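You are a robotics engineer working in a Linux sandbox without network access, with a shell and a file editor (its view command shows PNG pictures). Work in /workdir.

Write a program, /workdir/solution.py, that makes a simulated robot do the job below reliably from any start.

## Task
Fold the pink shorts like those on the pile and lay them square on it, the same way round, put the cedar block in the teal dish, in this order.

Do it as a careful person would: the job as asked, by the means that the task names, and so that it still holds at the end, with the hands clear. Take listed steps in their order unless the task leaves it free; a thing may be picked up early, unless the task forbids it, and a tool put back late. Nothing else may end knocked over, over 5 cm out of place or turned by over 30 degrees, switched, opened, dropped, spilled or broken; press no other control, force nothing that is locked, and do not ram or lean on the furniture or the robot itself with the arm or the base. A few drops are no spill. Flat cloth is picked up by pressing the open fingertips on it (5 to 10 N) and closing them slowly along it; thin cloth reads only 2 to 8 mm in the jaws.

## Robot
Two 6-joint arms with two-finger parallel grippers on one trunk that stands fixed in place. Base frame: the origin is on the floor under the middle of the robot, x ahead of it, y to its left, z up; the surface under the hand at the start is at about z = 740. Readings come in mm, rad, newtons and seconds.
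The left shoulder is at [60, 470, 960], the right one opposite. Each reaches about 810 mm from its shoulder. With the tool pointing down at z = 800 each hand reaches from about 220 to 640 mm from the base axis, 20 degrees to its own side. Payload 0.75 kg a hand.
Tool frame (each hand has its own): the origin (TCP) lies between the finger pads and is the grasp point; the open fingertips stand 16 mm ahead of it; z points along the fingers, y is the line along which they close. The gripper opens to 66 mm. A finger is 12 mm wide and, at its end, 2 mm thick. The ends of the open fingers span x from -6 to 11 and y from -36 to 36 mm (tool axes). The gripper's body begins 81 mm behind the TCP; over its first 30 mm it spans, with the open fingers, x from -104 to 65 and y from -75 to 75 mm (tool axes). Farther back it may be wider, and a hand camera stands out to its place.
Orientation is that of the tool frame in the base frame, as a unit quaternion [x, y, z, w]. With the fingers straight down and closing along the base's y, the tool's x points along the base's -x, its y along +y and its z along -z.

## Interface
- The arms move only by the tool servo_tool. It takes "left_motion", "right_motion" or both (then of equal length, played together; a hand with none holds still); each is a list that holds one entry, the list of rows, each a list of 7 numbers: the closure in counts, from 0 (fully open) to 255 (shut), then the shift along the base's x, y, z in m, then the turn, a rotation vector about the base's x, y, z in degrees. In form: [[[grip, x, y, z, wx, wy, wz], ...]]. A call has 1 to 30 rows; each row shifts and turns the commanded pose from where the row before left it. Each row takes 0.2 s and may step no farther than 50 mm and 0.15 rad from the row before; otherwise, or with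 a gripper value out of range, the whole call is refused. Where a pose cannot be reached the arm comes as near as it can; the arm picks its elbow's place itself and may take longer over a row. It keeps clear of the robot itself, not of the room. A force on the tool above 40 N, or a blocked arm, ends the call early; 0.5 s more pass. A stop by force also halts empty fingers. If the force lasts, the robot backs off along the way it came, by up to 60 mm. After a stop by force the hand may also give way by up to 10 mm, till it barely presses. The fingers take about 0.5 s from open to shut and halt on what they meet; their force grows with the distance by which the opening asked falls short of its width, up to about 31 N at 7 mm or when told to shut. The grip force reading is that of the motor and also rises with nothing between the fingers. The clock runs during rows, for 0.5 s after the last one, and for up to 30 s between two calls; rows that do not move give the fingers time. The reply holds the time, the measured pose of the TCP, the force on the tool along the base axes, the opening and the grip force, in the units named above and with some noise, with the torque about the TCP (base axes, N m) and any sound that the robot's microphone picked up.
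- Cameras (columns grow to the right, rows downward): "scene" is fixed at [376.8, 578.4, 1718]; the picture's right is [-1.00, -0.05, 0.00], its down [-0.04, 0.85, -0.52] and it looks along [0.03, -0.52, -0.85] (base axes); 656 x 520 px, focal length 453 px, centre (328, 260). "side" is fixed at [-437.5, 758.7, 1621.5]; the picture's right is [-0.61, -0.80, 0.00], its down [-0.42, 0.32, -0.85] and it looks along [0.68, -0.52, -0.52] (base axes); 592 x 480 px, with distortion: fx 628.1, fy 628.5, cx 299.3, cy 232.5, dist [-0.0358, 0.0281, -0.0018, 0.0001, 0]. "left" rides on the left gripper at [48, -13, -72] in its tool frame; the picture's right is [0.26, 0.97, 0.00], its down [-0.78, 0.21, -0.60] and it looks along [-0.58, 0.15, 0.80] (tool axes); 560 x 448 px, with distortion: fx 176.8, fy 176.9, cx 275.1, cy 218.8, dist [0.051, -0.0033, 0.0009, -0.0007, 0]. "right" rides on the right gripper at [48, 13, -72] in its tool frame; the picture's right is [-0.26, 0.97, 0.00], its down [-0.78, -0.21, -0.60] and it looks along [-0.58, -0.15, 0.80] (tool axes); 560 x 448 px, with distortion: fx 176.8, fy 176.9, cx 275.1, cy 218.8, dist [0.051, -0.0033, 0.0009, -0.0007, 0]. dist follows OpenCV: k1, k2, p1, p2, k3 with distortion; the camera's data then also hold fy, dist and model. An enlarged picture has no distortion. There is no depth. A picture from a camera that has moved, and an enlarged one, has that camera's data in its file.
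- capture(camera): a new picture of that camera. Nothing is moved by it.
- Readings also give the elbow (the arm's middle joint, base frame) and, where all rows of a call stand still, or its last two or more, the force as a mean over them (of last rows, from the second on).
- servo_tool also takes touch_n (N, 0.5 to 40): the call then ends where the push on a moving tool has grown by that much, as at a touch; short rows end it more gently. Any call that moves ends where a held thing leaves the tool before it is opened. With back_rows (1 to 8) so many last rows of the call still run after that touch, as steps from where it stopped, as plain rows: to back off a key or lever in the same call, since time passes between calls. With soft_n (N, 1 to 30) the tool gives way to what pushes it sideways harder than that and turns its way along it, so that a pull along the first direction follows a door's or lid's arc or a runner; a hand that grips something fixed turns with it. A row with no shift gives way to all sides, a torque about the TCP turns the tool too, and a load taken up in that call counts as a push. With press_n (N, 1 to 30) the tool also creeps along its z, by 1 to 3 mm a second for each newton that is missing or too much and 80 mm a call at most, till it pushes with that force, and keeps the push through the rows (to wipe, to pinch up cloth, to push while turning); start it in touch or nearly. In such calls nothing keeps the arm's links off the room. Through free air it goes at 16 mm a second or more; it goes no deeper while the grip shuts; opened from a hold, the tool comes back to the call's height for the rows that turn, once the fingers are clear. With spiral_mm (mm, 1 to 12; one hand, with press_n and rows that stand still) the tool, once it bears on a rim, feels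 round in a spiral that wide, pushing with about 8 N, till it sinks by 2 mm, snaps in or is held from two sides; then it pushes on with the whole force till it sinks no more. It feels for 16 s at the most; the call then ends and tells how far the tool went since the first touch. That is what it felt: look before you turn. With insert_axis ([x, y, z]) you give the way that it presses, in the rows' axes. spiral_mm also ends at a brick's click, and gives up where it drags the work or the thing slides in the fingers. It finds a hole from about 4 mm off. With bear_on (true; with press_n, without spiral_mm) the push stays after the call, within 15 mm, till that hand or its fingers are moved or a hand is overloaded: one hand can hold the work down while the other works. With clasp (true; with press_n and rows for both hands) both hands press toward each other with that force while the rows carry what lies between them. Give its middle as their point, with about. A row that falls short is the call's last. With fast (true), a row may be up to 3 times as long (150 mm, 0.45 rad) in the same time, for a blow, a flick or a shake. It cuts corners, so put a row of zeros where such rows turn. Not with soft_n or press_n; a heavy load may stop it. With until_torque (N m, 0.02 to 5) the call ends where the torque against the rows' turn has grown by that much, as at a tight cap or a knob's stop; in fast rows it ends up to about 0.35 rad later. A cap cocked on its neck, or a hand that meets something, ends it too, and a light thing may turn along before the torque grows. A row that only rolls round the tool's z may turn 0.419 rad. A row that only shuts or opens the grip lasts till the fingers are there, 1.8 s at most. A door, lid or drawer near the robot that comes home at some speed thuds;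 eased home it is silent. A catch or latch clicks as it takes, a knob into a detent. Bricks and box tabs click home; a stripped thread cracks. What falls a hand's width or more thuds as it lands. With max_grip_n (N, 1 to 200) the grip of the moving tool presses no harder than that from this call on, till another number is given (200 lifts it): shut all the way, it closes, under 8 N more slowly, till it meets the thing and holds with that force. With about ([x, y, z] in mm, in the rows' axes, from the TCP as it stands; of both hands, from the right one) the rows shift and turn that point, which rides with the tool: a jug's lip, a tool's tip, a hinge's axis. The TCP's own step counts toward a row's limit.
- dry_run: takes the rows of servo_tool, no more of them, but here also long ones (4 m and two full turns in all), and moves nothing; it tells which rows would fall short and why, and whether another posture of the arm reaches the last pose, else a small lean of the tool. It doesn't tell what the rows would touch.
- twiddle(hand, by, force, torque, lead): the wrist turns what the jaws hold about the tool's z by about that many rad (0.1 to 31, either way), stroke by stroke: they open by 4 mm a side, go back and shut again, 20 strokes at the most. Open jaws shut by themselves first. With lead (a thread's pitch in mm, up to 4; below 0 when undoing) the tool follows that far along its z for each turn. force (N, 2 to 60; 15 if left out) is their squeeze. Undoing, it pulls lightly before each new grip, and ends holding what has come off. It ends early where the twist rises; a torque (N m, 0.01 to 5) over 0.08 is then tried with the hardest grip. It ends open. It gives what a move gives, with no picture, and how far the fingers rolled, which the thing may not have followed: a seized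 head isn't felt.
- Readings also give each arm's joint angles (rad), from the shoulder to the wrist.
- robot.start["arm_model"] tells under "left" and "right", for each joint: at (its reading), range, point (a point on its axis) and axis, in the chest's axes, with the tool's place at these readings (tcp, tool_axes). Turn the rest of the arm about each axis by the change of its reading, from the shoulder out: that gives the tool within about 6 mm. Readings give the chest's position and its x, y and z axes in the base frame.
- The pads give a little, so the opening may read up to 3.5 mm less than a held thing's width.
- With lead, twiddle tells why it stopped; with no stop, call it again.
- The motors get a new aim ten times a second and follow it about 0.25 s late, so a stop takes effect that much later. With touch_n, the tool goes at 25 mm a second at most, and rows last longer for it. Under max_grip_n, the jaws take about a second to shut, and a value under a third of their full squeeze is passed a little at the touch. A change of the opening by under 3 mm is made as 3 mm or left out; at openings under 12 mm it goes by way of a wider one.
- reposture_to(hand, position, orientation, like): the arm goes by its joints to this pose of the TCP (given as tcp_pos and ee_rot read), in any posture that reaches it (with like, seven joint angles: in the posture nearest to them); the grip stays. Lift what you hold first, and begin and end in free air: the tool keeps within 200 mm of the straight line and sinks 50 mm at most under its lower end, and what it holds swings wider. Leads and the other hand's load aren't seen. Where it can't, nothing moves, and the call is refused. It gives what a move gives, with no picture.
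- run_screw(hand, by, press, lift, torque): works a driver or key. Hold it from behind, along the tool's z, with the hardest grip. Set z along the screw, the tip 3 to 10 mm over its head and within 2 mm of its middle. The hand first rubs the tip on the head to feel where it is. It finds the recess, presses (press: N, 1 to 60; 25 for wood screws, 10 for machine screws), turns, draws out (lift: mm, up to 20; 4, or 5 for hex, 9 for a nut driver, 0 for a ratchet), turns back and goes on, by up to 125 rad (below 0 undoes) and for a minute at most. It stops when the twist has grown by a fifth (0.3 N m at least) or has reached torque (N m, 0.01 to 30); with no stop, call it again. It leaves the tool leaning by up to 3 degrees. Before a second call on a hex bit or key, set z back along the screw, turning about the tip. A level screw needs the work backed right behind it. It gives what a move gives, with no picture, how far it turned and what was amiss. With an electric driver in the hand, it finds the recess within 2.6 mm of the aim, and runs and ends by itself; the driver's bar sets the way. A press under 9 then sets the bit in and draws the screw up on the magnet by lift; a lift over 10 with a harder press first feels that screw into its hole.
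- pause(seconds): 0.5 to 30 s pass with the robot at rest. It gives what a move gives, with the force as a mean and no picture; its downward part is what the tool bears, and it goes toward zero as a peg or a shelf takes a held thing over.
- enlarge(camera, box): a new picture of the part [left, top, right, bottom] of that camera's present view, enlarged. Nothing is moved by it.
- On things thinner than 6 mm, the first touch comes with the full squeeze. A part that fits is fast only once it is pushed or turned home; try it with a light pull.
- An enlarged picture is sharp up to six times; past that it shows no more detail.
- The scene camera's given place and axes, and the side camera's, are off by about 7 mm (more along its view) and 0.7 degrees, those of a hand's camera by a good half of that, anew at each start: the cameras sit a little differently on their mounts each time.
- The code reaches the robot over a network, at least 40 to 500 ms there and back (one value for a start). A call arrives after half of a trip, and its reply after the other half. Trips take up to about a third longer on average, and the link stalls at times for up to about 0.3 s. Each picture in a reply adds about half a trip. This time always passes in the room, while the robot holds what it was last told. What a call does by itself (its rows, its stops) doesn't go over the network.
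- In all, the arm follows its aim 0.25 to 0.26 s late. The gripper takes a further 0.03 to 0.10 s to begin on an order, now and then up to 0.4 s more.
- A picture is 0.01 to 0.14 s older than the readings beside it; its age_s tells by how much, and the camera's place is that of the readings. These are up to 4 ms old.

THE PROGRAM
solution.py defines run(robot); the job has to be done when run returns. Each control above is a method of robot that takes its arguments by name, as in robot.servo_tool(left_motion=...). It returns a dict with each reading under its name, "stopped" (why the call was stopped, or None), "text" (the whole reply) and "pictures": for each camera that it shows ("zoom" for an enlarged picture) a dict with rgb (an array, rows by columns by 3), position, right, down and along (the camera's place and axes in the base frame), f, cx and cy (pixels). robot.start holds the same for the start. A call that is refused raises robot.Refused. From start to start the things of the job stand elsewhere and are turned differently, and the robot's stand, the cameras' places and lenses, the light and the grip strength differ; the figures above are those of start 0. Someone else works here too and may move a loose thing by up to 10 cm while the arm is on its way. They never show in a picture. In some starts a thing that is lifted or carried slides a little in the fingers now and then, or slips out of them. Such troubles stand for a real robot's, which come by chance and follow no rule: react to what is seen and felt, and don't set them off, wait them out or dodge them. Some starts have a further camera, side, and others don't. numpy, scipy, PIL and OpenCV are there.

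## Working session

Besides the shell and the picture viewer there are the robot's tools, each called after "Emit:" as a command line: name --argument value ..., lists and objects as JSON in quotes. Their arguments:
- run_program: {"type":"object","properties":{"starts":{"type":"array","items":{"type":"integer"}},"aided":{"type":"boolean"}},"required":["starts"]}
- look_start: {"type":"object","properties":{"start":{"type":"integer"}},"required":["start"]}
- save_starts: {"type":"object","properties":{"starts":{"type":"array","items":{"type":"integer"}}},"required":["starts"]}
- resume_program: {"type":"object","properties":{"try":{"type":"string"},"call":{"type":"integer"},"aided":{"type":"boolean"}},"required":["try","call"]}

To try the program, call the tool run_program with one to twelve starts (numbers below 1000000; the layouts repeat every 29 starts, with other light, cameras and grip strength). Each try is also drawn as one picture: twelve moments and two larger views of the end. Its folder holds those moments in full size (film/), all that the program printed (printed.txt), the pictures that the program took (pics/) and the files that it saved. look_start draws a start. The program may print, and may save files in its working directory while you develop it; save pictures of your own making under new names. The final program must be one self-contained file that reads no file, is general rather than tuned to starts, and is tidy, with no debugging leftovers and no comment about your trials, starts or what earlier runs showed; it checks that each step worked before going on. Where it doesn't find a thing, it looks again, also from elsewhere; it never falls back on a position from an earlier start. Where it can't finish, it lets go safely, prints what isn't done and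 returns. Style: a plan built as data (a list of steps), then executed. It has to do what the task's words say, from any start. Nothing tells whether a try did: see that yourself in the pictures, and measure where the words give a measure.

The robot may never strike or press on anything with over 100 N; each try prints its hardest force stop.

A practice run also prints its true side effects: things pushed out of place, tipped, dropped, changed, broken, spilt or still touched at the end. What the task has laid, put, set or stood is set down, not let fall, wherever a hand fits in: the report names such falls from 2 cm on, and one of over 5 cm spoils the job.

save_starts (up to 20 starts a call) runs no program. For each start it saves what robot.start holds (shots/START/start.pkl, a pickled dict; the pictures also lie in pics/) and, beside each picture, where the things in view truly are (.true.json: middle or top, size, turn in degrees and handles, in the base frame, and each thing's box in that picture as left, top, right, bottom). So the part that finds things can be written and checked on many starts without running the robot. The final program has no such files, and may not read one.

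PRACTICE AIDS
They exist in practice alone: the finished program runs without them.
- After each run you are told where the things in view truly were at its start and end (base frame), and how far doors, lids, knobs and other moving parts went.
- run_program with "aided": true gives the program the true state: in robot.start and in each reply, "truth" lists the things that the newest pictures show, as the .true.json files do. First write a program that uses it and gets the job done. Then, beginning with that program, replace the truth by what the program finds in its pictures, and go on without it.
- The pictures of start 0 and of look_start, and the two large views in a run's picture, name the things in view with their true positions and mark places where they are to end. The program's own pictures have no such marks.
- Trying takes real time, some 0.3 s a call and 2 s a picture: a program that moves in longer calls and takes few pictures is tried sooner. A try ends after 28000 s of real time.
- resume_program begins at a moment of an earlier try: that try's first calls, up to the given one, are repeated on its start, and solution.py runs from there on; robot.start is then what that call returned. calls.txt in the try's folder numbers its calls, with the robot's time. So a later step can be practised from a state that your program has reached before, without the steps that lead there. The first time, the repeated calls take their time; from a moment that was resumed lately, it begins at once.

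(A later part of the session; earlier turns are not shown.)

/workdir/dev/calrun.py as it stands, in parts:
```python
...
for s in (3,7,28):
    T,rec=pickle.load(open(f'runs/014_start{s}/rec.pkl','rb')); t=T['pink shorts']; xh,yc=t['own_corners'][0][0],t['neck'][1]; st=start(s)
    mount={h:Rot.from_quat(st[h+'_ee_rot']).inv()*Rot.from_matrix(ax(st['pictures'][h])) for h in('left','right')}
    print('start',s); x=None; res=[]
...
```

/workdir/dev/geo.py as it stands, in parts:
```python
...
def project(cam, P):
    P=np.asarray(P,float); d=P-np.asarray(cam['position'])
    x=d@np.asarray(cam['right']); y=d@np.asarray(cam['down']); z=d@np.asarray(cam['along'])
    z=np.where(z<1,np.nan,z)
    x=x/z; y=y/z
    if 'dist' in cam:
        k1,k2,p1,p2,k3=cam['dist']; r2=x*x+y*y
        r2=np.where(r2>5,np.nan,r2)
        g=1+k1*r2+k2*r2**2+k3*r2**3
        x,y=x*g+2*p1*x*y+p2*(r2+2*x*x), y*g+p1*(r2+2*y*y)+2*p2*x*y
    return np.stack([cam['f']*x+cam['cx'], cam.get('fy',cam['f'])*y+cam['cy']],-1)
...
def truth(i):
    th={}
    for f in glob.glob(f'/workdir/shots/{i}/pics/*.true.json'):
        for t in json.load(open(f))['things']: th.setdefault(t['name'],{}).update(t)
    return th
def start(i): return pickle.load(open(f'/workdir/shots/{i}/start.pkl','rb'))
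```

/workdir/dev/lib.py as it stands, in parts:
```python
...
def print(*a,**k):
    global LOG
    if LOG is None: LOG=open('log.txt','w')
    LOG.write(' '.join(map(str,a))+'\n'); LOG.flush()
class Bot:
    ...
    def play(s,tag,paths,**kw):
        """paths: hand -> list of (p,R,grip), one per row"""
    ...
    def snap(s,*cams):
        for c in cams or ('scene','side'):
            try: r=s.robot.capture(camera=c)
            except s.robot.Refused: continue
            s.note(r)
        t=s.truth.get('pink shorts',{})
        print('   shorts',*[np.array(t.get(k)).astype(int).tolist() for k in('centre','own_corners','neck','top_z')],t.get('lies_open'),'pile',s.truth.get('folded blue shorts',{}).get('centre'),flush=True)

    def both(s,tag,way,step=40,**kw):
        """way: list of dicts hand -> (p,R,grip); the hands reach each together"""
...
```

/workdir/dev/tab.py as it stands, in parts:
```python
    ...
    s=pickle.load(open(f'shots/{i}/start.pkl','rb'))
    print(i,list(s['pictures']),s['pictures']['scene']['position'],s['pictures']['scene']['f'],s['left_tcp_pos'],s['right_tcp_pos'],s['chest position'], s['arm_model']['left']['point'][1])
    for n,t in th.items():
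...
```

View /workdir/dev/v.png

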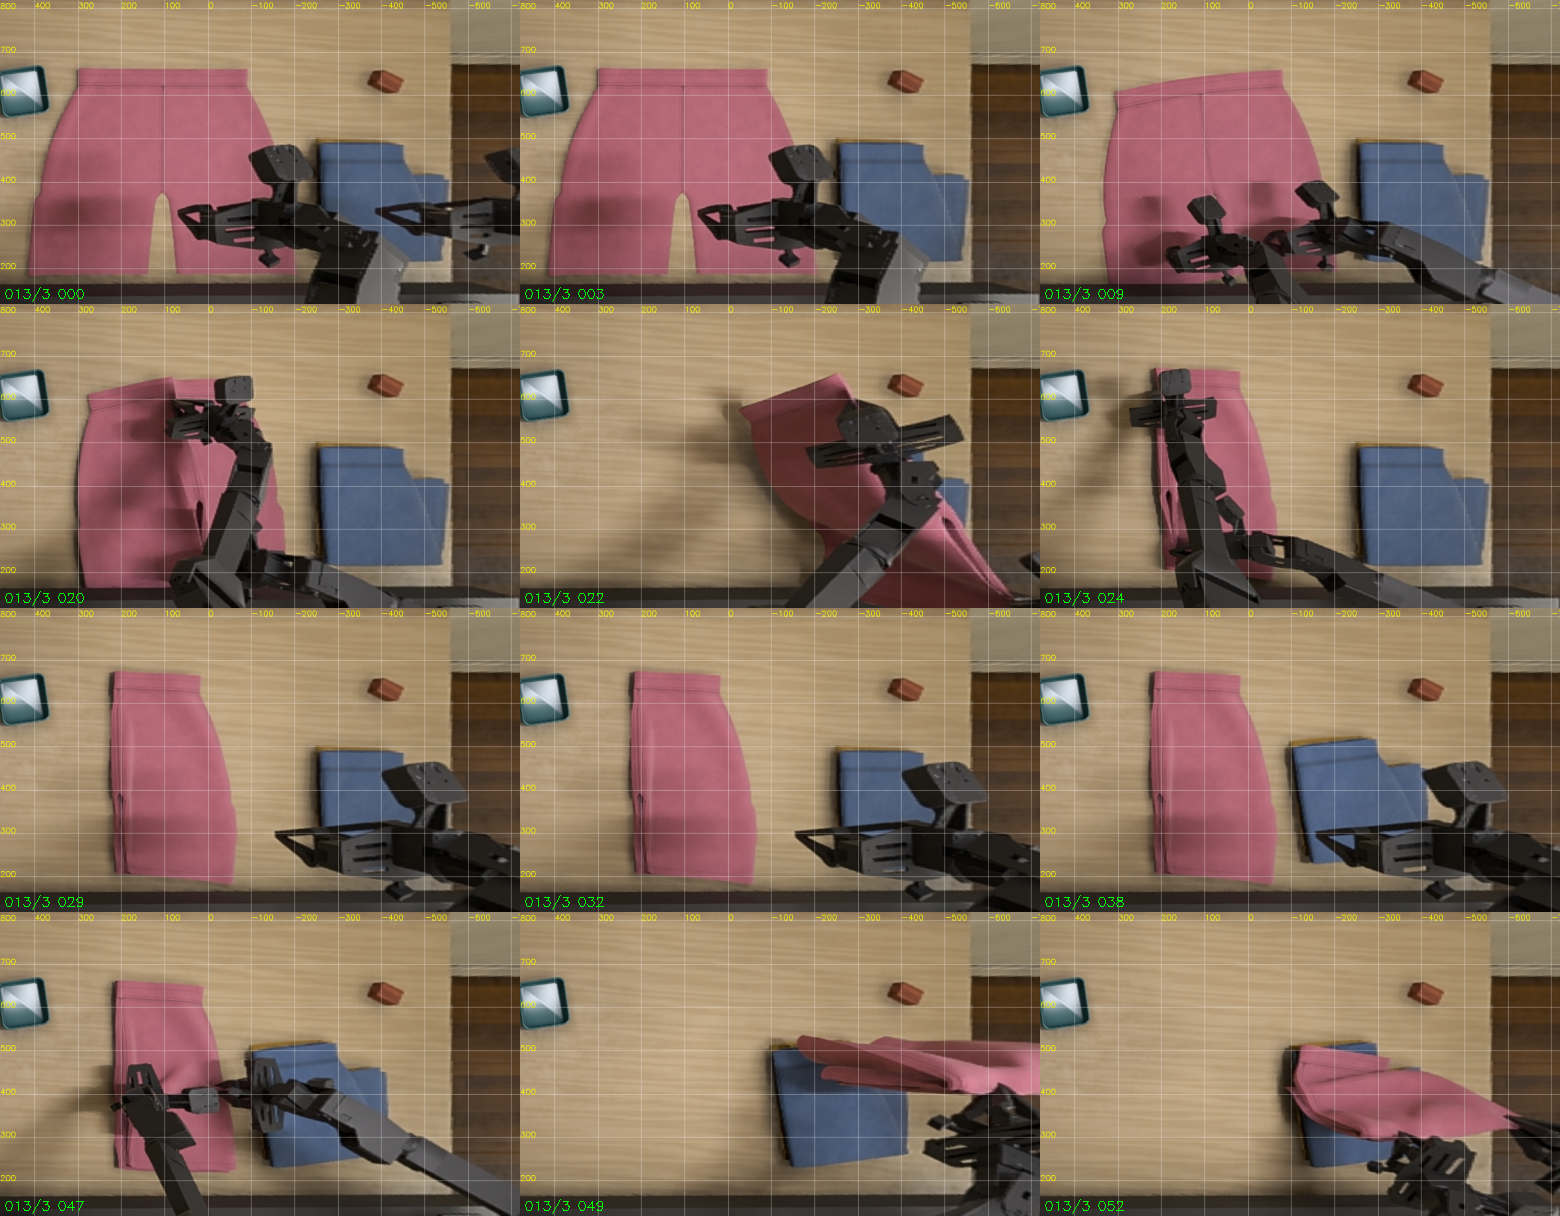

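```bash
cd /workdir; grep -l "held thing left" runs/*/log.txt | tr '\n' ' '; echo; grep -h "held thing left" runs/*/log.txt | cut -c1-200 | head -30; ls runs | tr '\n' ' '; cat runs/013_start10/log.txt | cut -c1-170 | tail -22; cat runs/013_start10/printed.txt | head
```

```text
runs/005_start33/log.txt runs/005_start7/log.txt runs/006_start10/log.txt runs/007_start28/log.txt runs/012_start7/log.txt runs/013_start10/log.txt runs/013_start19/log.txt runs/013_start33/log.txt runs/013_start37/log.txt runs/013_start7/log.txt 
shut l t=6.6 wall=32 p=[448.5, 343.6, 758.3] cmd=[448.0, 344.0, 758.0] dR=0.0 F=[-3.0, 1.2, 5.0] w=38.4 g=1.2 stopped in row 2 (left hand): the held thing left the tool; the commanded pose is now the 
shut r t=6.6 wall=32 p=[443.9, -156.7, 758.9] cmd=[444.0, -157.0, 759.0] dR=0.0 F=[-4.0, -2.4, 3.9] w=38.4 g=1.4 stopped in row 2 (left hand): the held thing left the tool; the commanded pose is now t
shut l t=6.8 wall=35 p=[443.8, 290.2, 758.2] cmd=[444.0, 290.0, 758.0] dR=0.0 F=[0.6, -0.2, 2.7] w=37.8 g=0.5 stopped in row 2 (left hand): the held thing left the tool; the commanded pose is now the 
shut r t=6.8 wall=35 p=[443.8, -211.9, 758.6] cmd=[444.0, -212.0, 759.0] dR=0.0 F=[-2.6, -1.9, 3.6] w=38.8 g=1.2 stopped in row 2 (left hand): the held thing left the tool; the commanded pose is now t
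lift r t=26.2 W=161 p=[620, -61, 828] c=[620, -61, 828] dR=0.0 F=[6, 5, 0] w=2.4 g=28.6 stopped in row 5 (left hand): the held thing left the tool; the commanded pose is now the  
lift l t=26.2 W=161 p=[275, -61, 843] c=[275, -61, 843] dR=0.0 F=[-4, 8, -2] w=0.0 g=21.8 stopped in row 5 (left hand): the held thing left the tool; the commanded pose is now the  
shut l t=48.9 W=427 p=[326, -31, 760] c=[326, -31, 760] dR=0.0 F=[-2, 6, 4] w=21.4 g=4.3 stopped in row 2 (left hand): the held thing left the tool; the commanded pose is now the  
shut r t=48.9 W=427 p=[531, -64, 761] c=[531, -64, 761] dR=0.0 F=[-5, -4, 3] w=21.1 g=1.0 stopped in row 2 (left hand): the held thing left the tool; the commanded pose is now the  
shut l t=59.4 W=338 p=[417, 132, 759] c=[417, 132, 759] dR=0.0 F=[0, 1, 2] w=21.4 g=4.3 stopped in row 2 (left hand): the held thing left the tool; the commanded pose is now the  
shut r t=59.4 W=338 p=[431, -65, 758] c=[431, -65, 758] dR=0.0 F=[4, 4, 3] w=21.1 g=1.1 stopped in row 2 (left hand): the held thing left the tool; the commanded pose is now the  
shut r t=35.4 W=379 p=[239, -66, 760] c=[239, -66, 760] dR=0.0 F=[-1, -2, 2] w=15.9 g=0.1 stopped in row 6 (right hand): the held thing left the tool; the commanded pose is now the 
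lift l t=53.5 W=578 p=[558, -20, 977] c=[558, -20, 977] dR=0.0 F=[-1, 3, -1] w=0.0 g=18.3 stopped in row 12 (left hand): the held thing left the tool; the commanded pose is now the 
lift r t=53.5 W=578 p=[260, -154, 1053] c=[260, -154, 1053] dR=0.0 F=[-1, -2, -1] w=6.9 g=16.1 stopped in row 12 (left hand): the held thing left the tool; the commanded pose is now the 
shut r t=19.5 W=148 p=[244, -63, 763] c=[244, -63, 763] dR=0.0 F=[0, 1, 3] w=7.0 g=0.1 stopped in row 7 (right hand): the held thing left the tool; the commanded pose is now the 
shut l t=19.5 W=148 p=[558, -4, 768] c=[558, -4, 768] dR=0.0 F=[-6, 8, 2] w=12.2 g=0.4 stopped in row 7 (right hand): the held thing left the tool; the commanded pose is now the 
shut l t=60.1 W=489 p=[411, 163, 762] c=[411, 163, 762] dR=0.0 F=[-2, 1, 2] w=15.0 g=6.0 stopped in row 6 (right hand): the held thing left the tool; the commanded pose is now the 
shut r t=60.1 W=489 p=[422, -25, 759] c=[422, -25, 759] dR=0.0 F=[3, 4, 2] w=17.5 g=0.0 stopped in row 6 (right hand): the held thing left the tool; the commanded pose is now the 
shut r t=25.7 W=195 p=[237, -6, 755] c=[237, -6, 755] dR=0.0 F=[3, 4, 2] w=7.8 g=0.1 stopped in row 7 (right hand): the held thing left the tool; the commanded pose is now the 
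shut l t=25.7 W=195 p=[582, 26, 760] c=[582, 26, 760] dR=0.0 F=[2, -3, 0] w=8.6 g=0.2 stopped in row 7 (right hand): the held thing left the tool; the commanded pose is now the 
shut l t=66.9 W=560 p=[419, 163, 760] c=[419, 163, 760] dR=0.0 F=[0, 1, 3] w=16.9 g=0.6 stopped in row 6 (left hand): the held thing left the tool; the commanded pose is now the  
shut r t=66.9 W=560 p=[432, -25, 761] c=[432, -25, 761] dR=0.0 F=[12, 14, 1] w=15.3 g=3.0 stopped in row 6 (left hand): the held thing left the tool; the commanded pose is now the  
003_start7 004_start3 004_start32 004_start33 004_start4 005_start1 005_start24 005_start28 005_start3 005_start33 005_start37 005_start7 005_start8 006_start10 006_start19 006_start24 006_start28 006_start3 006_start33 006_start37 006_start7 006_start8 007_start10 007_start19 007_start28 007_start3 007_start33 007_start37 007_start7 007_start8 008_start10 008_start19 008_start28 008_start3 008_start33 008_start37 008_start7 008_start8 009_start3 010_start7 011_start19 011_start3 011_start33 011_start7 012_start10 012_start28 012_start3 012_start33 012_start37 012_start7 013_start10 013_start19 013_start28 013_start3 013_start33 013_start37 013_start7 013_start8 014_start28 014_start3 014_start7    shorts [415, -20, 743] [[238, -337, 742], [176, 197, 664], [606, 192, 745], [687, -136, 749]] [641, 31, 770] 779 0.89 pile [410.0, -549.0, 764.0]
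shut r t=35.4 W=379 p=[239, -66, 760] c=[239, -66, 760] dR=0.0 F=[-1, -2, 2] w=15.9 g=0.1 stopped in row 6 (right hand): the held thing left the tool; the commanded pose 
shut r t=36.8 W=393 p=[240, -66, 760] c=[239, -66, 760] dR=0.2 F=[-1, -4, 2] w=3.0 g=25.2  
test l t=38.2 W=409 p=[563, 28, 779] c=[569, 22, 811] dR=2.5 F=[6, -7, -9] w=6.6 g=4.3  
test r t=38.2 W=409 p=[241, -62, 818] c=[241, -59, 830] dR=1.2 F=[1, 1, -8] w=3.0 g=25.5  
   shorts [408, -14, 747] [[200, -284, 749], [177, 172, 655], [598, 200, 745], [673, -143, 750]] [642, 33, 777] 836 0.83 pile [410.0, -549.0, 764.0]
back l t=40.0 W=430 p=[566, 26, 774] c=[564, 21, 781] dR=1.1 F=[-4, 4, 5] w=6.6 g=4.1  
back r t=40.0 W=430 p=[240, -56, 770] c=[236, -59, 765] dR=0.7 F=[2, 2, 5] w=3.0 g=24.8  
shut r t=41.4 W=441 p=[238, -56, 769] c=[236, -59, 765] dR=0.6 F=[0, 1, 4] w=66.0 g=0.0  
up r t=42.2 W=446 p=[235, -62, 794] c=[236, -59, 805] dR=1.0 F=[0, 1, -6] w=66.0 g=0.0  
over r t=43.2 W=454 p=[238, -57, 774] c=[236, -59, 771] dR=0.6 F=[2, 2, 4] w=66.0 g=0.0  
press r t=44.4 W=467 p=[238, -57, 760] c=[235, -61, 749] dR=1.5 F=[-2, -7, 16] w=65.4 g=0.2  
   shorts [408, -13, 744] [[198, -283, 742], [177, 172, 655], [598, 200, 745], [672, -145, 749]] [644, 31, 768] 780 0.83 pile [410.0, -549.0, 764.0]
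shut r t=47.9 W=519 p=[237, -53, 761] c=[235, -61, 749] dR=1.9 F=[3, 6, 16] w=8.4 g=19.6  
test l t=49.6 W=537 p=[564, 28, 780] c=[569, 22, 811] dR=2.6 F=[5, -7, -8] w=6.6 g=4.8  
test r t=49.6 W=537 p=[240, -62, 818] c=[241, -59, 830] dR=1.3 F=[2, 3, -8] w=7.2 g=16.2  
   shorts [398, -18, 753] [[170, -240, 735], [181, 107, 640], [573, 204, 745], [655, -153, 750]] [642, 33, 766] 834 0.75 pile [410.0, -549.0, 764.0]
lift l t=53.5 W=578 p=[558, -20, 977] c=[558, -20, 977] dR=0.0 F=[-1, 3, -1] w=0.0 g=18.3 stopped in row 12 (left hand): the held thing left the tool; the commanded pose 
lift r t=53.5 W=578 p=[260, -154, 1053] c=[260, -154, 1053] dR=0.0 F=[-1, -2, -1] w=6.9 g=16.1 stopped in row 12 (left hand): the held thing left the tool; the commanded 
   shorts [311, -127, 857] [[204, -267, 874], [231, -263, 809], [363, 30, 741], [475, -134, 742]] [450, -6, 761] 1069 0.22 pile [410.0, -549.0, 764.0]
STOP empty
   shorts [312, -125, 857] [[188, -225, 863], [226, -247, 804], [363, 30, 741], [475, -134, 742]] [450, -6, 760] 1069 0.22 pile [410.0, -549.0, 764.0]
```

```bash
cd /workdir; cat runs/013_start3/log.txt | cut -c1-150; cat runs/013_start3/calls.txt | cut -c1-80 | head -40
```

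```text
in r t=2.4 W=4 p=[333, -470, 1025] c=[330, -470, 1020] dR=0.4 F=[9, 0, 2] w=66.0 g=0.0  
PILE [359.0, -423.0, 764.0] 1.0 [365.0, -428.0, 748.0] -92.0
theta 7.5
over r t=6.8 W=12 p=[278, -67, 778] c=[277, -65, 771] dR=0.7 F=[1, 2, 4] w=66.0 g=0.1  
over l t=6.8 W=12 p=[279, 245, 777] c=[277, 245, 771] dR=1.0 F=[1, -1, 3] w=66.0 g=0.0  
press r t=8.2 W=20 p=[278, -68, 759] c=[277, -63, 750] dR=0.8 F=[-6, -11, 14] w=66.0 g=0.1  
press l t=8.2 W=20 p=[278, 244, 759] c=[276, 245, 750] dR=1.1 F=[0, 2, 16] w=65.8 g=0.1  
join r t=11.1 W=62 p=[278, -70, 759] c=[274, -63, 750] dR=1.8 F=[-6, -13, 13] w=66.0 g=0.0  
join l t=11.1 W=62 p=[246, 165, 759] c=[243, 161, 750] dR=1.4 F=[-4, 9, 16] w=65.8 g=0.0  
up r t=12.4 W=74 p=[282, -70, 779] c=[289, -63, 790] dR=1.4 F=[0, 0, -7] w=66.0 g=0.0  
up l t=12.4 W=74 p=[253, 167, 785] c=[258, 161, 790] dR=1.3 F=[-1, 0, -7] w=66.0 g=0.1  
   shorts [406, 68, 742] [[194, -233, 742], [121, 302, 735], [612, 298, 745], [667, -94, 749]] [649, 102, 743] 756 0.97 pile [359.0, -423.0, 764.0]
H [157.5  34.5 738.5] N [232.  45. 742.] th 7.7835595264654005
far [601.44223639  95.4992985  742.        ] 0 33 overhang 47.99999999999995
sep r t=15.4 W=79 p=[246, 0, 832] c=[247, 5, 832] dR=0.7 F=[-7, -14, 1] w=66.0 g=0.1  
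sep l t=15.4 W=79 p=[528, 229, 872] c=[531, 225, 872] dR=0.4 F=[-8, 6, 2] w=66.0 g=0.1  
over r t=17.3 W=81 p=[236, 41, 774] c=[236, 46, 771] dR=1.0 F=[-2, -7, 4] w=66.0 g=0.1  
over l t=17.3 W=81 p=[590, 97, 769] c=[593, 94, 773] dR=0.8 F=[-14, 13, 5] w=66.0 g=0.1  
press r t=19.0 W=92 p=[237, 45, 759] c=[237, 50, 749] dR=0.9 F=[-6, -16, 13] w=66.0 g=0.1  
press l t=19.0 W=92 p=[596, 93, 760] c=[595, 92, 751] dR=1.3 F=[-12, 10, 12] w=66.0 g=0.2  
   shorts [408, 68, 742] [[193, -233, 742], [121, 303, 737], [615, 297, 745], [668, -95, 749]] [652, 101, 743] 756 0.97 pile [359.0, -423.0, 764.0]
shut r t=29.6 W=236 p=[239, 49, 758] c=[237, 50, 749] dR=1.4 F=[4, 6, 10] w=7.8 g=4.6  
shut l t=29.6 W=236 p=[599, 93, 759] c=[595, 92, 751] dR=1.5 F=[4, -4, 8] w=6.9 g=7.1  
test r t=32.0 W=262 p=[240, 38, 812] c=[241, 46, 830] dR=1.8 F=[1, 2, -8] w=3.7 g=26.8  
test l t=32.0 W=262 p=[596, 98, 789] c=[604, 97, 813] dR=1.8 F=[19, -18, -8] w=3.9 g=31.8  
   shorts [406, 61, 751] [[175, -205, 747], [125, 268, 754], [617, 267, 746], [655, -91, 751]] [653, 92, 777] 815 0.88 pile [359.0, -423.0, 764.0]
lift r t=37.1 W=317 p=[261, -181, 1056] c=[257, -183, 1059] dR=0.5 F=[8, 13, 1] w=3.5 g=27.0  
lift l t=37.1 W=317 p=[574, -23, 972] c=[577, -21, 980] dR=1.3 F=[-10, 13, 1] w=3.5 g=31.8  
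   shorts [397, -121, 892] [[175, -215, 795], [176, -173, 790], [578, 0, 785], [591, -54, 771]] [628, -18, 961] 1057 0.14 pile [359.0, -423.0, 764.0]
lay r t=42.2 W=381 p=[262, 161, 764] c=[259, 169, 766] dR=1.5 F=[-6, -18, 6] w=3.5 g=27.4  
lay l t=42.2 W=381 p=[621, 208, 767] c=[625, 210, 766] dR=0.6 F=[3, -2, 3] w=3.2 g=32.0  
   shorts [436, 82, 747] [[187, -71, 746], [191, -56, 741], [623, 90, 742], [668, 5, 749]] [677, 198, 756] 777 0.48 pile [359.0, -423.0, 764.0]
shut l t=44.0 W=398 p=[622, 212, 766] c=[625, 210, 766] dR=0.4 F=[-4, 2, 3] w=36.3 g=0.1  
shut r t=44.0 W=398 p=[260, 166, 769] c=[259, 169, 766] dR=1.0 F=[2, 4, 5] w=35.2 g=0.1  
sweep r t=45.9 W=411 p=[255, 163, 854] c=[259, 169, 876] dR=1.9 F=[4, 11, -6] w=35.4 g=0.0  
sweep l t=45.9 W=411 p=[618, 214, 854] c=[625, 210, 876] dR=1.9 F=[1, 0, -8] w=36.3 g=0.2  
off r t=49.9 W=416 p=[301, -416, 1004] c=[300, -420, 1000] dR=0.9 F=[7, 2, 1] w=64.4 g=0.0  
off l t=49.9 W=416 p=[380, 122, 1060] c=[380, 120, 1060] dR=0.4 F=[-11, 11, -8] w=66.0 g=0.0  
   shorts [436, 82, 746] [[187, -72, 746], [191, -56, 741], [623, 90, 742], [668, 4, 749]] [678, 199, 757] 767 0.51 pile [359.0, -423.0, 764.0]
PILE [359.0, -423.0, 764.0] 1.0 [365.0, -428.0, 748.0] -92.0
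over r t=56.2 W=429 p=[294, -616, 786] c=[292, -618, 778] dR=1.1 F=[2, -2, 4] w=64.4 g=0.1  
push r t=59.7 W=434 p=[370, -454, 762] c=[374, -450, 758] dR=1.5 F=[-7, -1, 4] w=64.4 g=0.0  
up r t=63.8 W=440 p=[298, -400, 1020] c=[300, -400, 1020] dR=1.0 F=[1, 0, -6] w=64.4 g=0.1  
PILE [387.0, -280.0, 764.0] 8.0 [394.0, -285.0, 748.0] -85.0
th1 4.230612603144159 -12.069011952025804 -5.127200211044748
sep r t=68.2 W=447 p=[393, -161, 874] c=[396, -159, 872] dR=1.4 F=[-8, -8, -1] w=64.4 g=0.0  
sep l t=68.2 W=447 p=[402, 271, 878] c=[402, 270, 872] dR=0.7 F=[1, -1, 4] w=66.0 g=0.0  
over r t=69.9 W=450 p=[409, -53, 772] c=[416, -49, 770] dR=2.1 F=[-11, -12, 3] w=64.4 g=0.0  
over l t=69.9 W=450 p=[395, 152, 777] c=[401, 150, 773] dR=1.5 F=[-7, 4, 5] w=66.0 g=0.1  
press r t=71.3 W=468 p=[416, -45, 760] c=[421, -46, 748] dR=1.5 F=[-11, -12, 15] w=64.9 g=1.1  
press l t=71.3 W=468 p=[405, 146, 765] c=[406, 148, 751] dR=1.9 F=[-9, 6, 17] w=65.3 g=0.1  
   shorts [439, 82, 746] [[192, -72, 746], [196, -56, 741], [623, 90, 742], [669, 4, 749]] [678, 199, 757] 763 0.5 pile [387.0, -280.0, 764.0]
shut l t=80.4 W=618 p=[410, 147, 765] c=[406, 148, 751] dR=1.8 F=[-2, 3, 14] w=6.4 g=27.6  
shut r t=80.4 W=618 p=[418, -43, 759] c=[421, -46, 748] dR=1.2 F=[-1, 1, 10] w=7.1 g=10.8  
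   shorts [440, 80, 747] [[229, -81, 744], [219, -63, 742], [620, 91, 742], [653, -2, 750]] [666, 193, 759] 774 0.46 pile [387.0, -280.0, 764.0]
lift2 r t=85.7 W=687 p=[483, -336, 1066] c=[481, -338, 1071] dR=1.6 F=[10, 5, 2] w=6.4 g=9.1  
lift2 l t=85.7 W=687 p=[450, -140, 1052] c=[453, -141, 1065] dR=2.9 F=[-7, 17, -2] w=6.2 g=25.7  
   shorts [483, -213, 947] [[494, -369, 865], [512, -342, 849], [471, -263, 805], [537, -292, 826]] [541, -138, 805] 1074 0.08 pile [387.0, -280.0, 76
lay2 r t=89.5 W=715 p=[375, -354, 931] c=[374, -353, 928] dR=1.3 F=[8, 3, -3] w=6.4 g=8.9  
lay2 l t=89.5 W=715 p=[347, -154, 913] c=[348, -157, 926] dR=2.1 F=[3, -12, 0] w=6.0 g=24.9  
   shorts [402, -223, 829] [[421, -381, 773], [450, -341, 773], [453, -275, 773], [488, -308, 781]] [517, -115, 788] 938 0.18 pile [387.0, -280.0, 764
lay2 r t=92.4 W=733 p=[267, -368, 816] c=[269, -367, 808] dR=1.3 F=[-4, -2, 1] w=6.2 g=7.8  
lay2 l t=92.4 W=733 p=[246, -169, 807] c=[242, -172, 805] dR=0.3 F=[1, -1, 5] w=5.8 g=24.5  
   shorts [348, -229, 785] [[418, -382, 774], [443, -345, 784], [454, -275, 774], [490, -304, 783]] [491, -109, 791] 824 0.28 pile [387.0, -280.0, 764
shut l t=94.2 W=749 p=[242, -170, 806] c=[242, -172, 805] dR=0.9 F=[0, 2, 4] w=39.8 g=0.1  
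shut r t=94.2 W=749 p=[267, -367, 815] c=[269, -367, 808] dR=1.1 F=[-2, 0, 2] w=40.2 g=0.0  
up r t=95.7 W=759 p=[265, -369, 910] c=[269, -367, 908] dR=1.5 F=[0, 1, -6] w=40.2 g=0.0  
up l t=95.7 W=759 p=[240, -110, 859] c=[242, -112, 875] dR=1.6 F=[5, -14, -5] w=39.8 g=0.0  
off r t=99.4 W=763 p=[280, -331, 1083] c=[280, -330, 1080] dR=0.5 F=[-5, -4, -7] w=63.7 g=0.0  
off l t=99.4 W=763 p=[298, 418, 996] c=[300, 420, 1000] dR=0.9 F=[2, 0, -7] w=66.0 g=0.0  
   shorts [346, -228, 784] [[417, -382, 774], [443, -345, 784], [454, -275, 773], [488, -303, 784]] [491, -108, 790] 812 0.29 pile [387.0, -280.0, 764
PILE [387.0, -280.0, 764.0] 8.0 [394.0, -285.0, 748.0] -85.0
RESULT hems [155, -263, 774] [185, -230, 784] waist [206, -162, 773] [236, -195, 784] S [266, -2, 790] {'top_z': 812.0}
1 2.4 s servo_tool
2 2.8 s capture
3 3.3 s capture
4 6.8 s servo_tool
5 8.2 s servo_tool
6 11.1 s servo_tool
7 12.4 s servo_tool
8 12.7 s capture
9 15.4 s servo_tool
10 17.3 s servo_tool
11 19.0 s servo_tool
12 19.4 s capture
13 20.0 s capture
14 29.6 s servo_tool
15 32.0 s servo_tool
16 32.4 s capture
17 32.9 s capture
18 37.1 s servo_tool
19 37.5 s capture
20 42.2 s servo_tool
21 42.6 s capture
22 44.0 s servo_tool
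23 45.9 s servo_tool
24 49.9 s servo_tool
25 50.3 s capture
26 50.9 s capture
27 51.4 s capture
28 52.0 s capture
29 56.2 s servo_tool
30 59.7 s servo_tool
31 63.8 s servo_tool
32 64.2 s capture
33 64.7 s capture
34 68.2 s servo_tool
35 69.9 s servo_tool
36 71.3 s servo_tool
37 71.7 s capture
38 72.3 s capture
39 80.4 s servo_tool
40 80.8 s capture
```

```bash
cd /workdir; cat > solution.py <<'E'
import sys; sys.path.insert(0,'/workdir/dev')
from lib import *
def run(robot):
    b=Bot(robot); hs=['left','right']
    for h in hs: b.cmd[h]=(b.cmd[h][0]+[0,0,0],b.cmd[h][1])
    def rows(gs,dz=0.02): return {h:[(b.cmd[h][0]+[0,0,dz*(i%2)],b.cmd[h][1],g) for i,g in enumerate(gs)] for h in hs}
    b.play('A',rows([255]),max_grip_n=25)
    b.play('A2',rows([255]*3))
    b.both('liftA',[{h:(b.cmd[h][0]+[0,0,50],) for h in hs}]); b.snap('scene')
    b.both('dn',[{h:(b.cmd[h][0]+[0,0,-35],) for h in hs}])
    b.play('open',rows([0]),max_grip_n=200)
    b.both('up',[{h:(b.cmd[h][0]+[0,0,40],) for h in hs}])
    b.both('on',[{h:(b.cmd[h][0]+[-100,0,0],) for h in hs}])
    b.both('press',[{h:(b.cmd[h][0]+[0,0,-55],) for h in hs}])
    b.play('B',rows(np.linspace(0,255,11)[1:]))
    b.play('B2',rows([255]*3))
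    b.both('liftB',[{h:(b.cmd[h][0]+[0,0,50],) for h in hs}])
    b.play('B3',rows([255]*3),max_grip_n=25)
    b.play('B4',rows([255]*3),max_grip_n=200)
    b.snap('scene')
E
```

```text
(no output)
```

Emit:
resume_program --try "runs/013_start3" --call 36 --aided true

```text
start 3: the program ran to its end; ended at 98 s after 15 calls; force stops 0; side effects: fs pile was pushed out of place; fs shorts is still touched; picture: runs/015_start3/film.png
truly, at the start (base frame, mm): pink shorts middle [426.0, 90.0, 743.0], its own corners (two of the hem, then the upper outer ends) [[188.0, -227.0, 746.0], [188.0, 407.0, 746.0], [668.0, 289.0, 746.0], [667.0, -105.0, 750.0]], the middle of its top edge [668.0, 90.0, 743.0], 100% lying open; cedar block middle [638.0, -433.0, 751.0], turned -116.0 degrees; teal dish top [612.0, 424.0, 744.0], turned -82.0 degrees; folded blue shorts middle [359.0, -423.0, 764.0], turned -89.0 degrees; folded yellow shorts middle [365.0, -428.0, 748.0], turned -92.0 degrees; teal dish middle [612.0, 424.0, 751.0], turned -82.0 degrees
truly, at the end (base frame, mm): pink shorts middle [432.0, 79.0, 753.0], its own corners (two of the hem, then the upper outer ends) [[250.0, -75.0, 747.0], [239.0, -60.0, 742.0], [614.0, 91.0, 742.0], [649.0, 0.0, 750.0]], the middle of its top edge [659.0, 193.0, 759.0], 43% lying open; cedar block middle [638.0, -433.0, 751.0], turned -116.0 degrees; teal dish top [612.0, 424.0, 744.0], turned -82.0 degrees; folded blue shorts middle [387.0, -280.0, 764.0], turned -82.0 degrees; folded yellow shorts middle [394.0, -285.0, 748.0], turned -85.0 degrees; teal dish middle [612.0, 424.0, 751.0], turned -82.0 degrees
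```

```bash
cd /workdir; cut -c1-190 runs/015*/log.txt
```

```text
A l t=74.2 W=30 p=[410, 146, 764] c=[405, 146, 765] dR=1.1 F=[-3, 3, 15] w=7.4 g=17.3  
A r t=74.2 W=30 p=[419, -43, 759] c=[416, -45, 759] dR=0.8 F=[-1, 0, 10] w=4.8 g=28.3  
A2 l t=75.7 W=43 p=[410, 146, 764] c=[405, 146, 765] dR=1.0 F=[-2, 1, 14] w=6.9 g=25.4  
A2 r t=75.7 W=43 p=[419, -43, 759] c=[416, -45, 759] dR=0.8 F=[0, 0, 12] w=4.8 g=28.0  
liftA r t=77.0 W=55 p=[414, -49, 780] c=[416, -45, 809] dR=2.2 F=[0, 1, -7] w=4.6 g=27.3  
liftA l t=77.0 W=55 p=[404, 151, 794] c=[405, 146, 815] dR=2.2 F=[9, -7, -8] w=6.4 g=24.4  
   shorts [435, 81, 751] [[228, -80, 744], [219, -63, 742], [614, 91, 742], [645, -1, 751]] [658, 194, 759] 797 0.46 pile [387.0, -280.0, 764.0]
dn r t=78.6 W=71 p=[418, -44, 768] c=[416, -45, 774] dR=0.5 F=[2, 2, 5] w=4.6 g=27.5  
dn l t=78.6 W=71 p=[404, 151, 774] c=[405, 146, 780] dR=1.4 F=[1, 0, 4] w=6.4 g=24.2  
open l t=80.1 W=81 p=[404, 151, 772] c=[405, 146, 780] dR=1.5 F=[1, 0, 3] w=65.5 g=0.1  
open r t=80.1 W=81 p=[418, -45, 766] c=[416, -45, 774] dR=0.6 F=[2, 2, 4] w=65.8 g=0.0  
up r t=81.1 W=87 p=[414, -50, 788] c=[416, -45, 814] dR=1.9 F=[3, 4, -6] w=65.8 g=0.0  
up l t=81.1 W=87 p=[402, 152, 800] c=[405, 146, 820] dR=2.7 F=[5, -3, -6] w=65.5 g=0.1  
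on r t=82.6 W=92 p=[320, -48, 793] c=[316, -45, 814] dR=1.5 F=[8, 14, -6] w=65.8 g=0.2  
on l t=82.6 W=92 p=[305, 152, 803] c=[305, 146, 820] dR=2.3 F=[6, -5, -7] w=65.5 g=0.0  
press r t=84.0 W=98 p=[322, -44, 760] c=[316, -45, 759] dR=0.6 F=[-2, -2, 15] w=66.0 g=0.8  
press l t=84.0 W=98 p=[309, 149, 765] c=[305, 146, 765] dR=0.3 F=[-7, 7, 18] w=65.1 g=0.1  
B l t=91.5 W=145 p=[314, 146, 766] c=[305, 146, 765] dR=1.4 F=[-3, 2, 14] w=9.0 g=28.1  
B r t=91.5 W=145 p=[323, -42, 759] c=[316, -45, 759] dR=1.3 F=[-3, -4, 12] w=6.7 g=25.6  
B2 l t=93.0 W=159 p=[314, 146, 766] c=[305, 146, 765] dR=1.4 F=[-1, 2, 13] w=8.7 g=28.3  
B2 r t=93.0 W=159 p=[323, -42, 759] c=[316, -45, 759] dR=1.3 F=[-3, -4, 11] w=6.7 g=26.2  
liftB r t=94.2 W=170 p=[316, -48, 788] c=[316, -45, 809] dR=1.2 F=[6, 11, -6] w=6.2 g=23.8  
liftB l t=94.2 W=170 p=[306, 150, 801] c=[305, 146, 815] dR=2.2 F=[6, -7, -9] w=6.0 g=19.2  
B3 l t=95.7 W=181 p=[305, 150, 802] c=[305, 146, 815] dR=2.2 F=[6, -7, -9] w=6.0 g=19.0  
B3 r t=95.7 W=181 p=[315, -48, 789] c=[316, -45, 809] dR=1.2 F=[6, 12, -8] w=6.2 g=23.8  
B4 l t=97.2 W=189 p=[305, 150, 802] c=[305, 146, 815] dR=2.1 F=[6, -8, -7] w=6.0 g=19.4  
B4 r t=97.2 W=189 p=[316, -48, 789] c=[316, -45, 809] dR=1.2 F=[6, 11, -6] w=6.2 g=23.4  
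   shorts [432, 79, 753] [[250, -75, 747], [239, -60, 742], [614, 91, 742], [649, 0, 750]] [659, 194, 759] 810 0.44 pile [387.0, -280.0, 764.0]
```

```bash
cd /workdir; cat > dev/stat.py <<'E'
import sys; sys.path.insert(0,'/workdir/dev')
from geo import *
def patch(cam,P):
    uv=project(cam,P); ok=np.isfinite(uv).all(1); uv=uv[ok].round().astype(int); H,W=cam['rgb'].shape[:2]
    uv=uv[(uv[:,0]>=0)&(uv[:,0]<W)&(uv[:,1]>=0)&(uv[:,1]<H)]
    if len(uv)<8: return None
    c=cam['rgb'][uv[:,1],uv[:,0]].astype(float); c=c[c.sum(1)>=np.percentile(c.sum(1),40)]
    return np.median(c,0)
def box(x0,x1,y0,y1,z): return np.array([[x,y,z] for x in np.linspace(x0,x1,10) for y in np.linspace(y0,y1,10)])
rows={}
for i in range(40):
    s=start(i); T=truth(i); C=np.array(T['pink shorts']['own_corners']); xh=C[0][0]; yc=T['pink shorts']['neck'][1]
    b=T['folded blue shorts']['centre']; d=T['teal dish']['centre']; k=T['cedar block']['centre']
    if i<29: print(i,int(xh),int(yc),'dish',int(d[0]-xh),int(d[1]-yc),int(T['teal dish']['yaw']),'pile',int(b[0]-xh),int(b[1]-yc),int(T['folded blue shorts']['yaw']+90),'block',int(k[0]-xh),int(k[1]-yc),'scene',np.round(s['pictures']['scene']['position']).astype(int).tolist(),np.round(s['left_tcp_pos']).astype(int).tolist(),np.round(s['right_tcp_pos']).astype(int).tolist())
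    for n,c in s['pictures'].items():
        w=patch(c,box(xh+520,xh+600,yc-200,yc+200,740))
        if w is None: continue
        for nm,P in dict(pink=box(xh+250,xh+420,yc-150,yc+150,744),blue=box(b[0]-80,b[0]+40,b[1]-80,b[1]+100,772),**(dict(block=box(k[0]-5,k[0]+5,k[1]-5,k[1]+5,760),dish=box(d[0]-45,d[0]+45,d[1]-45,d[1]+45,750)) if n in('scene','side') else {})).items():
            p=patch(c,P)
            if p is not None: l=np.log(p+8)-np.log(w+8); rows.setdefault((nm,n),[]).append([l[0]-l[1],l[2]-l[1],l[1]])
        l=np.log(w+8); rows.setdefault(('wood',n),[]).append([l[0]-l[1],l[2]-l[1],w[0]])
for k in sorted(rows): print(k,len(rows[k]),np.percentile(rows[k],[3,25,50,75,97],axis=0).T.round(2).tolist())
E
python3 dev/stat.py
```

```text
0 188 90 dish 370 337 -95 pile 123 -505 -1 block 434 -454 scene [377, 578, 1718] [350, 227, 1017] [395, -470, 1011]Traceback (most recent call last):
  File "/workdir/dev/stat.py", line 13, in <module>
    b=T['folded blue shorts']['centre']; d=T['teal dish']['centre']; k=T['cedar block']['centre']
      ~^^^^^^^^^^^^^^^^^^^^^^
KeyError: 'folded blue shorts'
```

```bash
cd /workdir; cat >> dev/geo.py <<'E'
def fulltruth(i):
    th={}
    for j in range(i%29,40,29): 
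        for k,v in truth(j).items(): th.setdefault(k,v)
    th.update(truth(i)); return th
E
python3 - <<'E'
import sys; sys.path.insert(0,'/workdir/dev')
from geo import *
for i in range(40):
    T=truth(i); m=[k for k in('pink shorts','folded blue shorts','teal dish','cedar block') if k not in T]
    if m: print(i,m,list(T))
E
sed -i "s/T=truth(i); C=/T=fulltruth(i)\n    if 'folded blue shorts' not in T or 'cedar block' not in T: print(i,'missing'); continue\n    C=/" dev/stat.py; python3 dev/stat.py
```

```text
1 ['folded blue shorts'] ['pink shorts', 'cedar block', 'teal dish']
2 ['folded blue shorts'] ['pink shorts', 'cedar block', 'teal dish']
12 ['folded blue shorts'] ['pink shorts', 'cedar block', 'teal dish']
18 ['folded blue shorts'] ['pink shorts', 'cedar block', 'teal dish']
25 ['folded blue shorts'] ['pink shorts', 'cedar block', 'teal dish']
31 ['folded blue shorts'] ['pink shorts', 'cedar block', 'teal dish']
37 ['folded blue shorts'] ['pink shorts', 'cedar block', 'teal dish']
0 188 90 dish 370 337 -95 pile 123 -505 -1 block 434 -454 scene [377, 578, 1718] [350, 227, 1017] [395, -470, 1011]
1 188 -10 dish 414 313 -94 pile 141 -494 4 block 358 -474 scene [632, 586, 1585] [327, 133, 1016] [261, -124, 1076]
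2 missing
3 188 90 dish 424 334 -82 pile 171 -513 1 block 450 -523 scene [511, 742, 1590] [387, 219, 997] [384, -162, 971]Traceback (most recent call last):
  File "/workdir/dev/stat.py", line 15, in <module>
    b=T['folded blue shorts']['centre']; d=T['teal dish']['centre']; k=T['cedar block']['centre']
                                           ~~~~~~~~~~~~~~^^^^^^^^^^
KeyError: 'centre'
```

```bash
cd /workdir; sed -i "s/d=T\['teal dish'\]\['centre'\]/d=T['teal dish'].get('centre') or T['teal dish']['top']/" dev/stat.py; python3 dev/stat.py
```

```text
0 188 90 dish 370 337 -95 pile 123 -505 -1 block 434 -454 scene [377, 578, 1718] [350, 227, 1017] [395, -470, 1011]
1 188 -10 dish 414 313 -94 pile 141 -494 4 block 358 -474 scene [632, 586, 1585] [327, 133, 1016] [261, -124, 1076]
2 missing
3 188 90 dish 424 334 -82 pile 171 -513 1 block 450 -523 scene [511, 742, 1590] [387, 219, 997] [384, -162, 971]
4 238 90 dish 389 350 -99 pile 169 -508 1 block 413 -361 scene [660, -917, 1606] [355, 221, 1040] [361, -673, 1051]
5 188 90 dish 333 408 -113 pile 122 -507 1 block 471 -483 scene [292, -723, 1555] [362, 257, 1028] [395, -470, 1023]
6 238 40 dish 373 361 -87 pile 134 -498 7 block 382 -378 scene [-28, -694, 1706] [321, 148, 1035] [340, -699, 995]
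7 238 40 dish 213 399 -82 pile 129 -483 6 block 408 -435 scene [730, -754, 1381] [378, 177, 991] [336, -105, 998]
8 188 -10 dish 367 351 -103 pile 145 -493 -4 block 426 -467 scene [686, -755, 1527] [331, 123, 1001] [325, -139, 1015]
9 188 -10 dish 242 373 -94 pile 147 -486 6 block 406 -409 scene [270, 533, 1655] [336, 106, 989] [368, -197, 1030]
10 238 -60 dish 293 396 -76 pile 172 -489 5 block 377 -491 scene [731, 680, 1961] [338, 103, 1028] [450, -325, 994]
11 188 40 dish 338 355 -76 pile 212 -512 -1 block 451 -384 scene [298, -504, 1654] [418, 239, 979] [336, -108, 1018]
12 missing
13 188 40 dish 416 398 -128 pile 125 -509 0 block 525 -298 scene [300, -964, 1831] [368, 198, 1027] [395, -471, 1024]
14 188 -10 dish 259 390 -87 pile 211 -500 6 block 449 -371 scene [273, -889, 1639] [313, 164, 1077] [322, -720, 999]
15 238 -60 dish 376 354 -87 pile 160 -489 5 block 478 -287 scene [372, -1086, 1423] [330, 124, 1021] [306, -737, 1039]
16 188 40 dish 433 339 -125 pile 198 -485 -2 block 531 -402 scene [571, -956, 1609] [362, 209, 1034] [336, -706, 1048]
17 238 -60 dish 357 335 -90 pile 163 -478 2 block 515 -346 scene [511, -1238, 1831] [331, 123, 1034] [297, -745, 1036]
18 missing
19 238 -60 dish 347 381 -84 pile 153 -485 7 block 483 -367 scene [749, -698, 1514] [340, 95, 1045] [379, -174, 991]
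20 188 40 dish 285 368 -109 pile 128 -497 0 block 379 -507 scene [-272, -798, 1764] [367, 199, 1038] [396, -471, 1035]
21 188 40 dish 450 324 -117 pile 154 -497 10 block 531 -292 scene [162, -889, 1622] [350, 229, 1004] [346, -694, 1051]
22 188 90 dish 431 363 -123 pile 168 -503 -1 block 514 -364 scene [516, -982, 1544] [372, 286, 1032] [361, -670, 966]
23 188 -60 dish 398 335 -64 pile 192 -487 -3 block 441 -367 scene [480, -1074, 1523] [278, 78, 1049] [290, -749, 1025]
24 238 40 dish 313 397 -125 pile 141 -488 6 block 396 -528 scene [728, 626, 1651] [329, 127, 1048] [382, -165, 980]
25 missing
26 238 -10 dish 386 388 -103 pile 175 -476 1 block 397 -442 scene [252, -827, 1450] [322, 146, 1044] [329, -126, 1023]
27 188 -10 dish 429 394 -108 pile 185 -495 4 block 473 -418 scene [550, 562, 1755] [274, 91, 1058] [317, -724, 980]
28 188 40 dish 362 369 -112 pile 218 -513 0 block 467 -440 scene [706, 764, 1456] [324, 139, 1020] [323, -142, 1052]
31 missing
('block', 'scene') 35 [[-0.01, 0.22, 0.35, 0.37, 0.42], [-0.11, -0.05, -0.01, 0.05, 0.12], [-0.91, -0.67, -0.58, -0.38, 0.02]]
('block', 'side') 35 [[0.1, 0.26, 0.36, 0.39, 0.41], [-0.11, -0.06, -0.02, 0.06, 0.11], [-0.74, -0.64, -0.55, -0.44, -0.16]]
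('blue', 'right') 34 [[-0.34, -0.31, -0.3, -0.25, -0.21], [0.28, 0.34, 0.43, 0.47, 0.51], [-0.46, -0.41, -0.35, 0.84, 1.28]]
('blue', 'scene') 34 [[-0.36, -0.34, -0.33, -0.3, -0.27], [0.42, 0.46, 0.49, 0.51, 0.53], [-0.56, -0.48, -0.45, -0.42, -0.35]]
('blue', 'side') 35 [[-0.36, -0.34, -0.31, -0.29, -0.23], [0.41, 0.46, 0.47, 0.49, 0.51], [-0.65, -0.47, -0.44, -0.4, -0.35]]
('dish', 'scene') 35 [[-0.78, -0.73, -0.61, -0.33, -0.01], [0.07, 0.24, 0.26, 0.27, 0.29], [-0.53, -0.5, -0.46, -0.36, -0.15]]
('dish', 'side') 35 [[-0.82, -0.74, -0.68, -0.36, -0.21], [0.23, 0.26, 0.27, 0.28, 0.3], [-0.58, -0.51, -0.48, -0.29, 0.03]]
('pink', 'left') 35 [[0.3, 0.34, 0.36, 0.36, 0.38], [0.3, 0.34, 0.35, 0.36, 0.37], [-0.39, -0.35, -0.34, -0.32, -0.29]]
('pink', 'right') 26 [[0.06, 0.33, 0.35, 0.37, 0.46], [0.03, 0.22, 0.35, 0.36, 0.38], [-0.39, -0.36, -0.32, 0.57, 1.39]]
('pink', 'scene') 35 [[0.31, 0.34, 0.35, 0.37, 0.39], [0.33, 0.34, 0.35, 0.36, 0.37], [-0.39, -0.36, -0.34, -0.33, -0.29]]
('pink', 'side') 35 [[0.3, 0.32, 0.35, 0.37, 0.38], [0.32, 0.34, 0.34, 0.36, 0.37], [-0.41, -0.37, -0.34, -0.3, -0.27]]
('wood', 'left') 35 [[0.04, 0.11, 0.13, 0.15, 0.2], [-0.31, -0.29, -0.27, -0.24, -0.16], [165.04, 186.75, 213.5, 224.75, 254.98]]
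('wood', 'right') 34 [[-0.03, 0.04, 0.09, 0.14, 0.17], [-0.31, -0.28, -0.22, -0.12, -0.04], [29.48, 47.5, 174.25, 216.38, 246.58]]
('wood', 'scene') 35 [[0.05, 0.11, 0.13, 0.14, 0.18], [-0.33, -0.28, -0.27, -0.23, -0.18], [153.26, 186.5, 199.0, 219.25, 237.84]]
('wood', 'side') 35 [[0.07, 0.12, 0.13, 0.14, 0.19], [-0.34, -0.28, -0.26, -0.23, -0.19], [170.0, 185.75, 201.0, 222.0, 253.74]]
```

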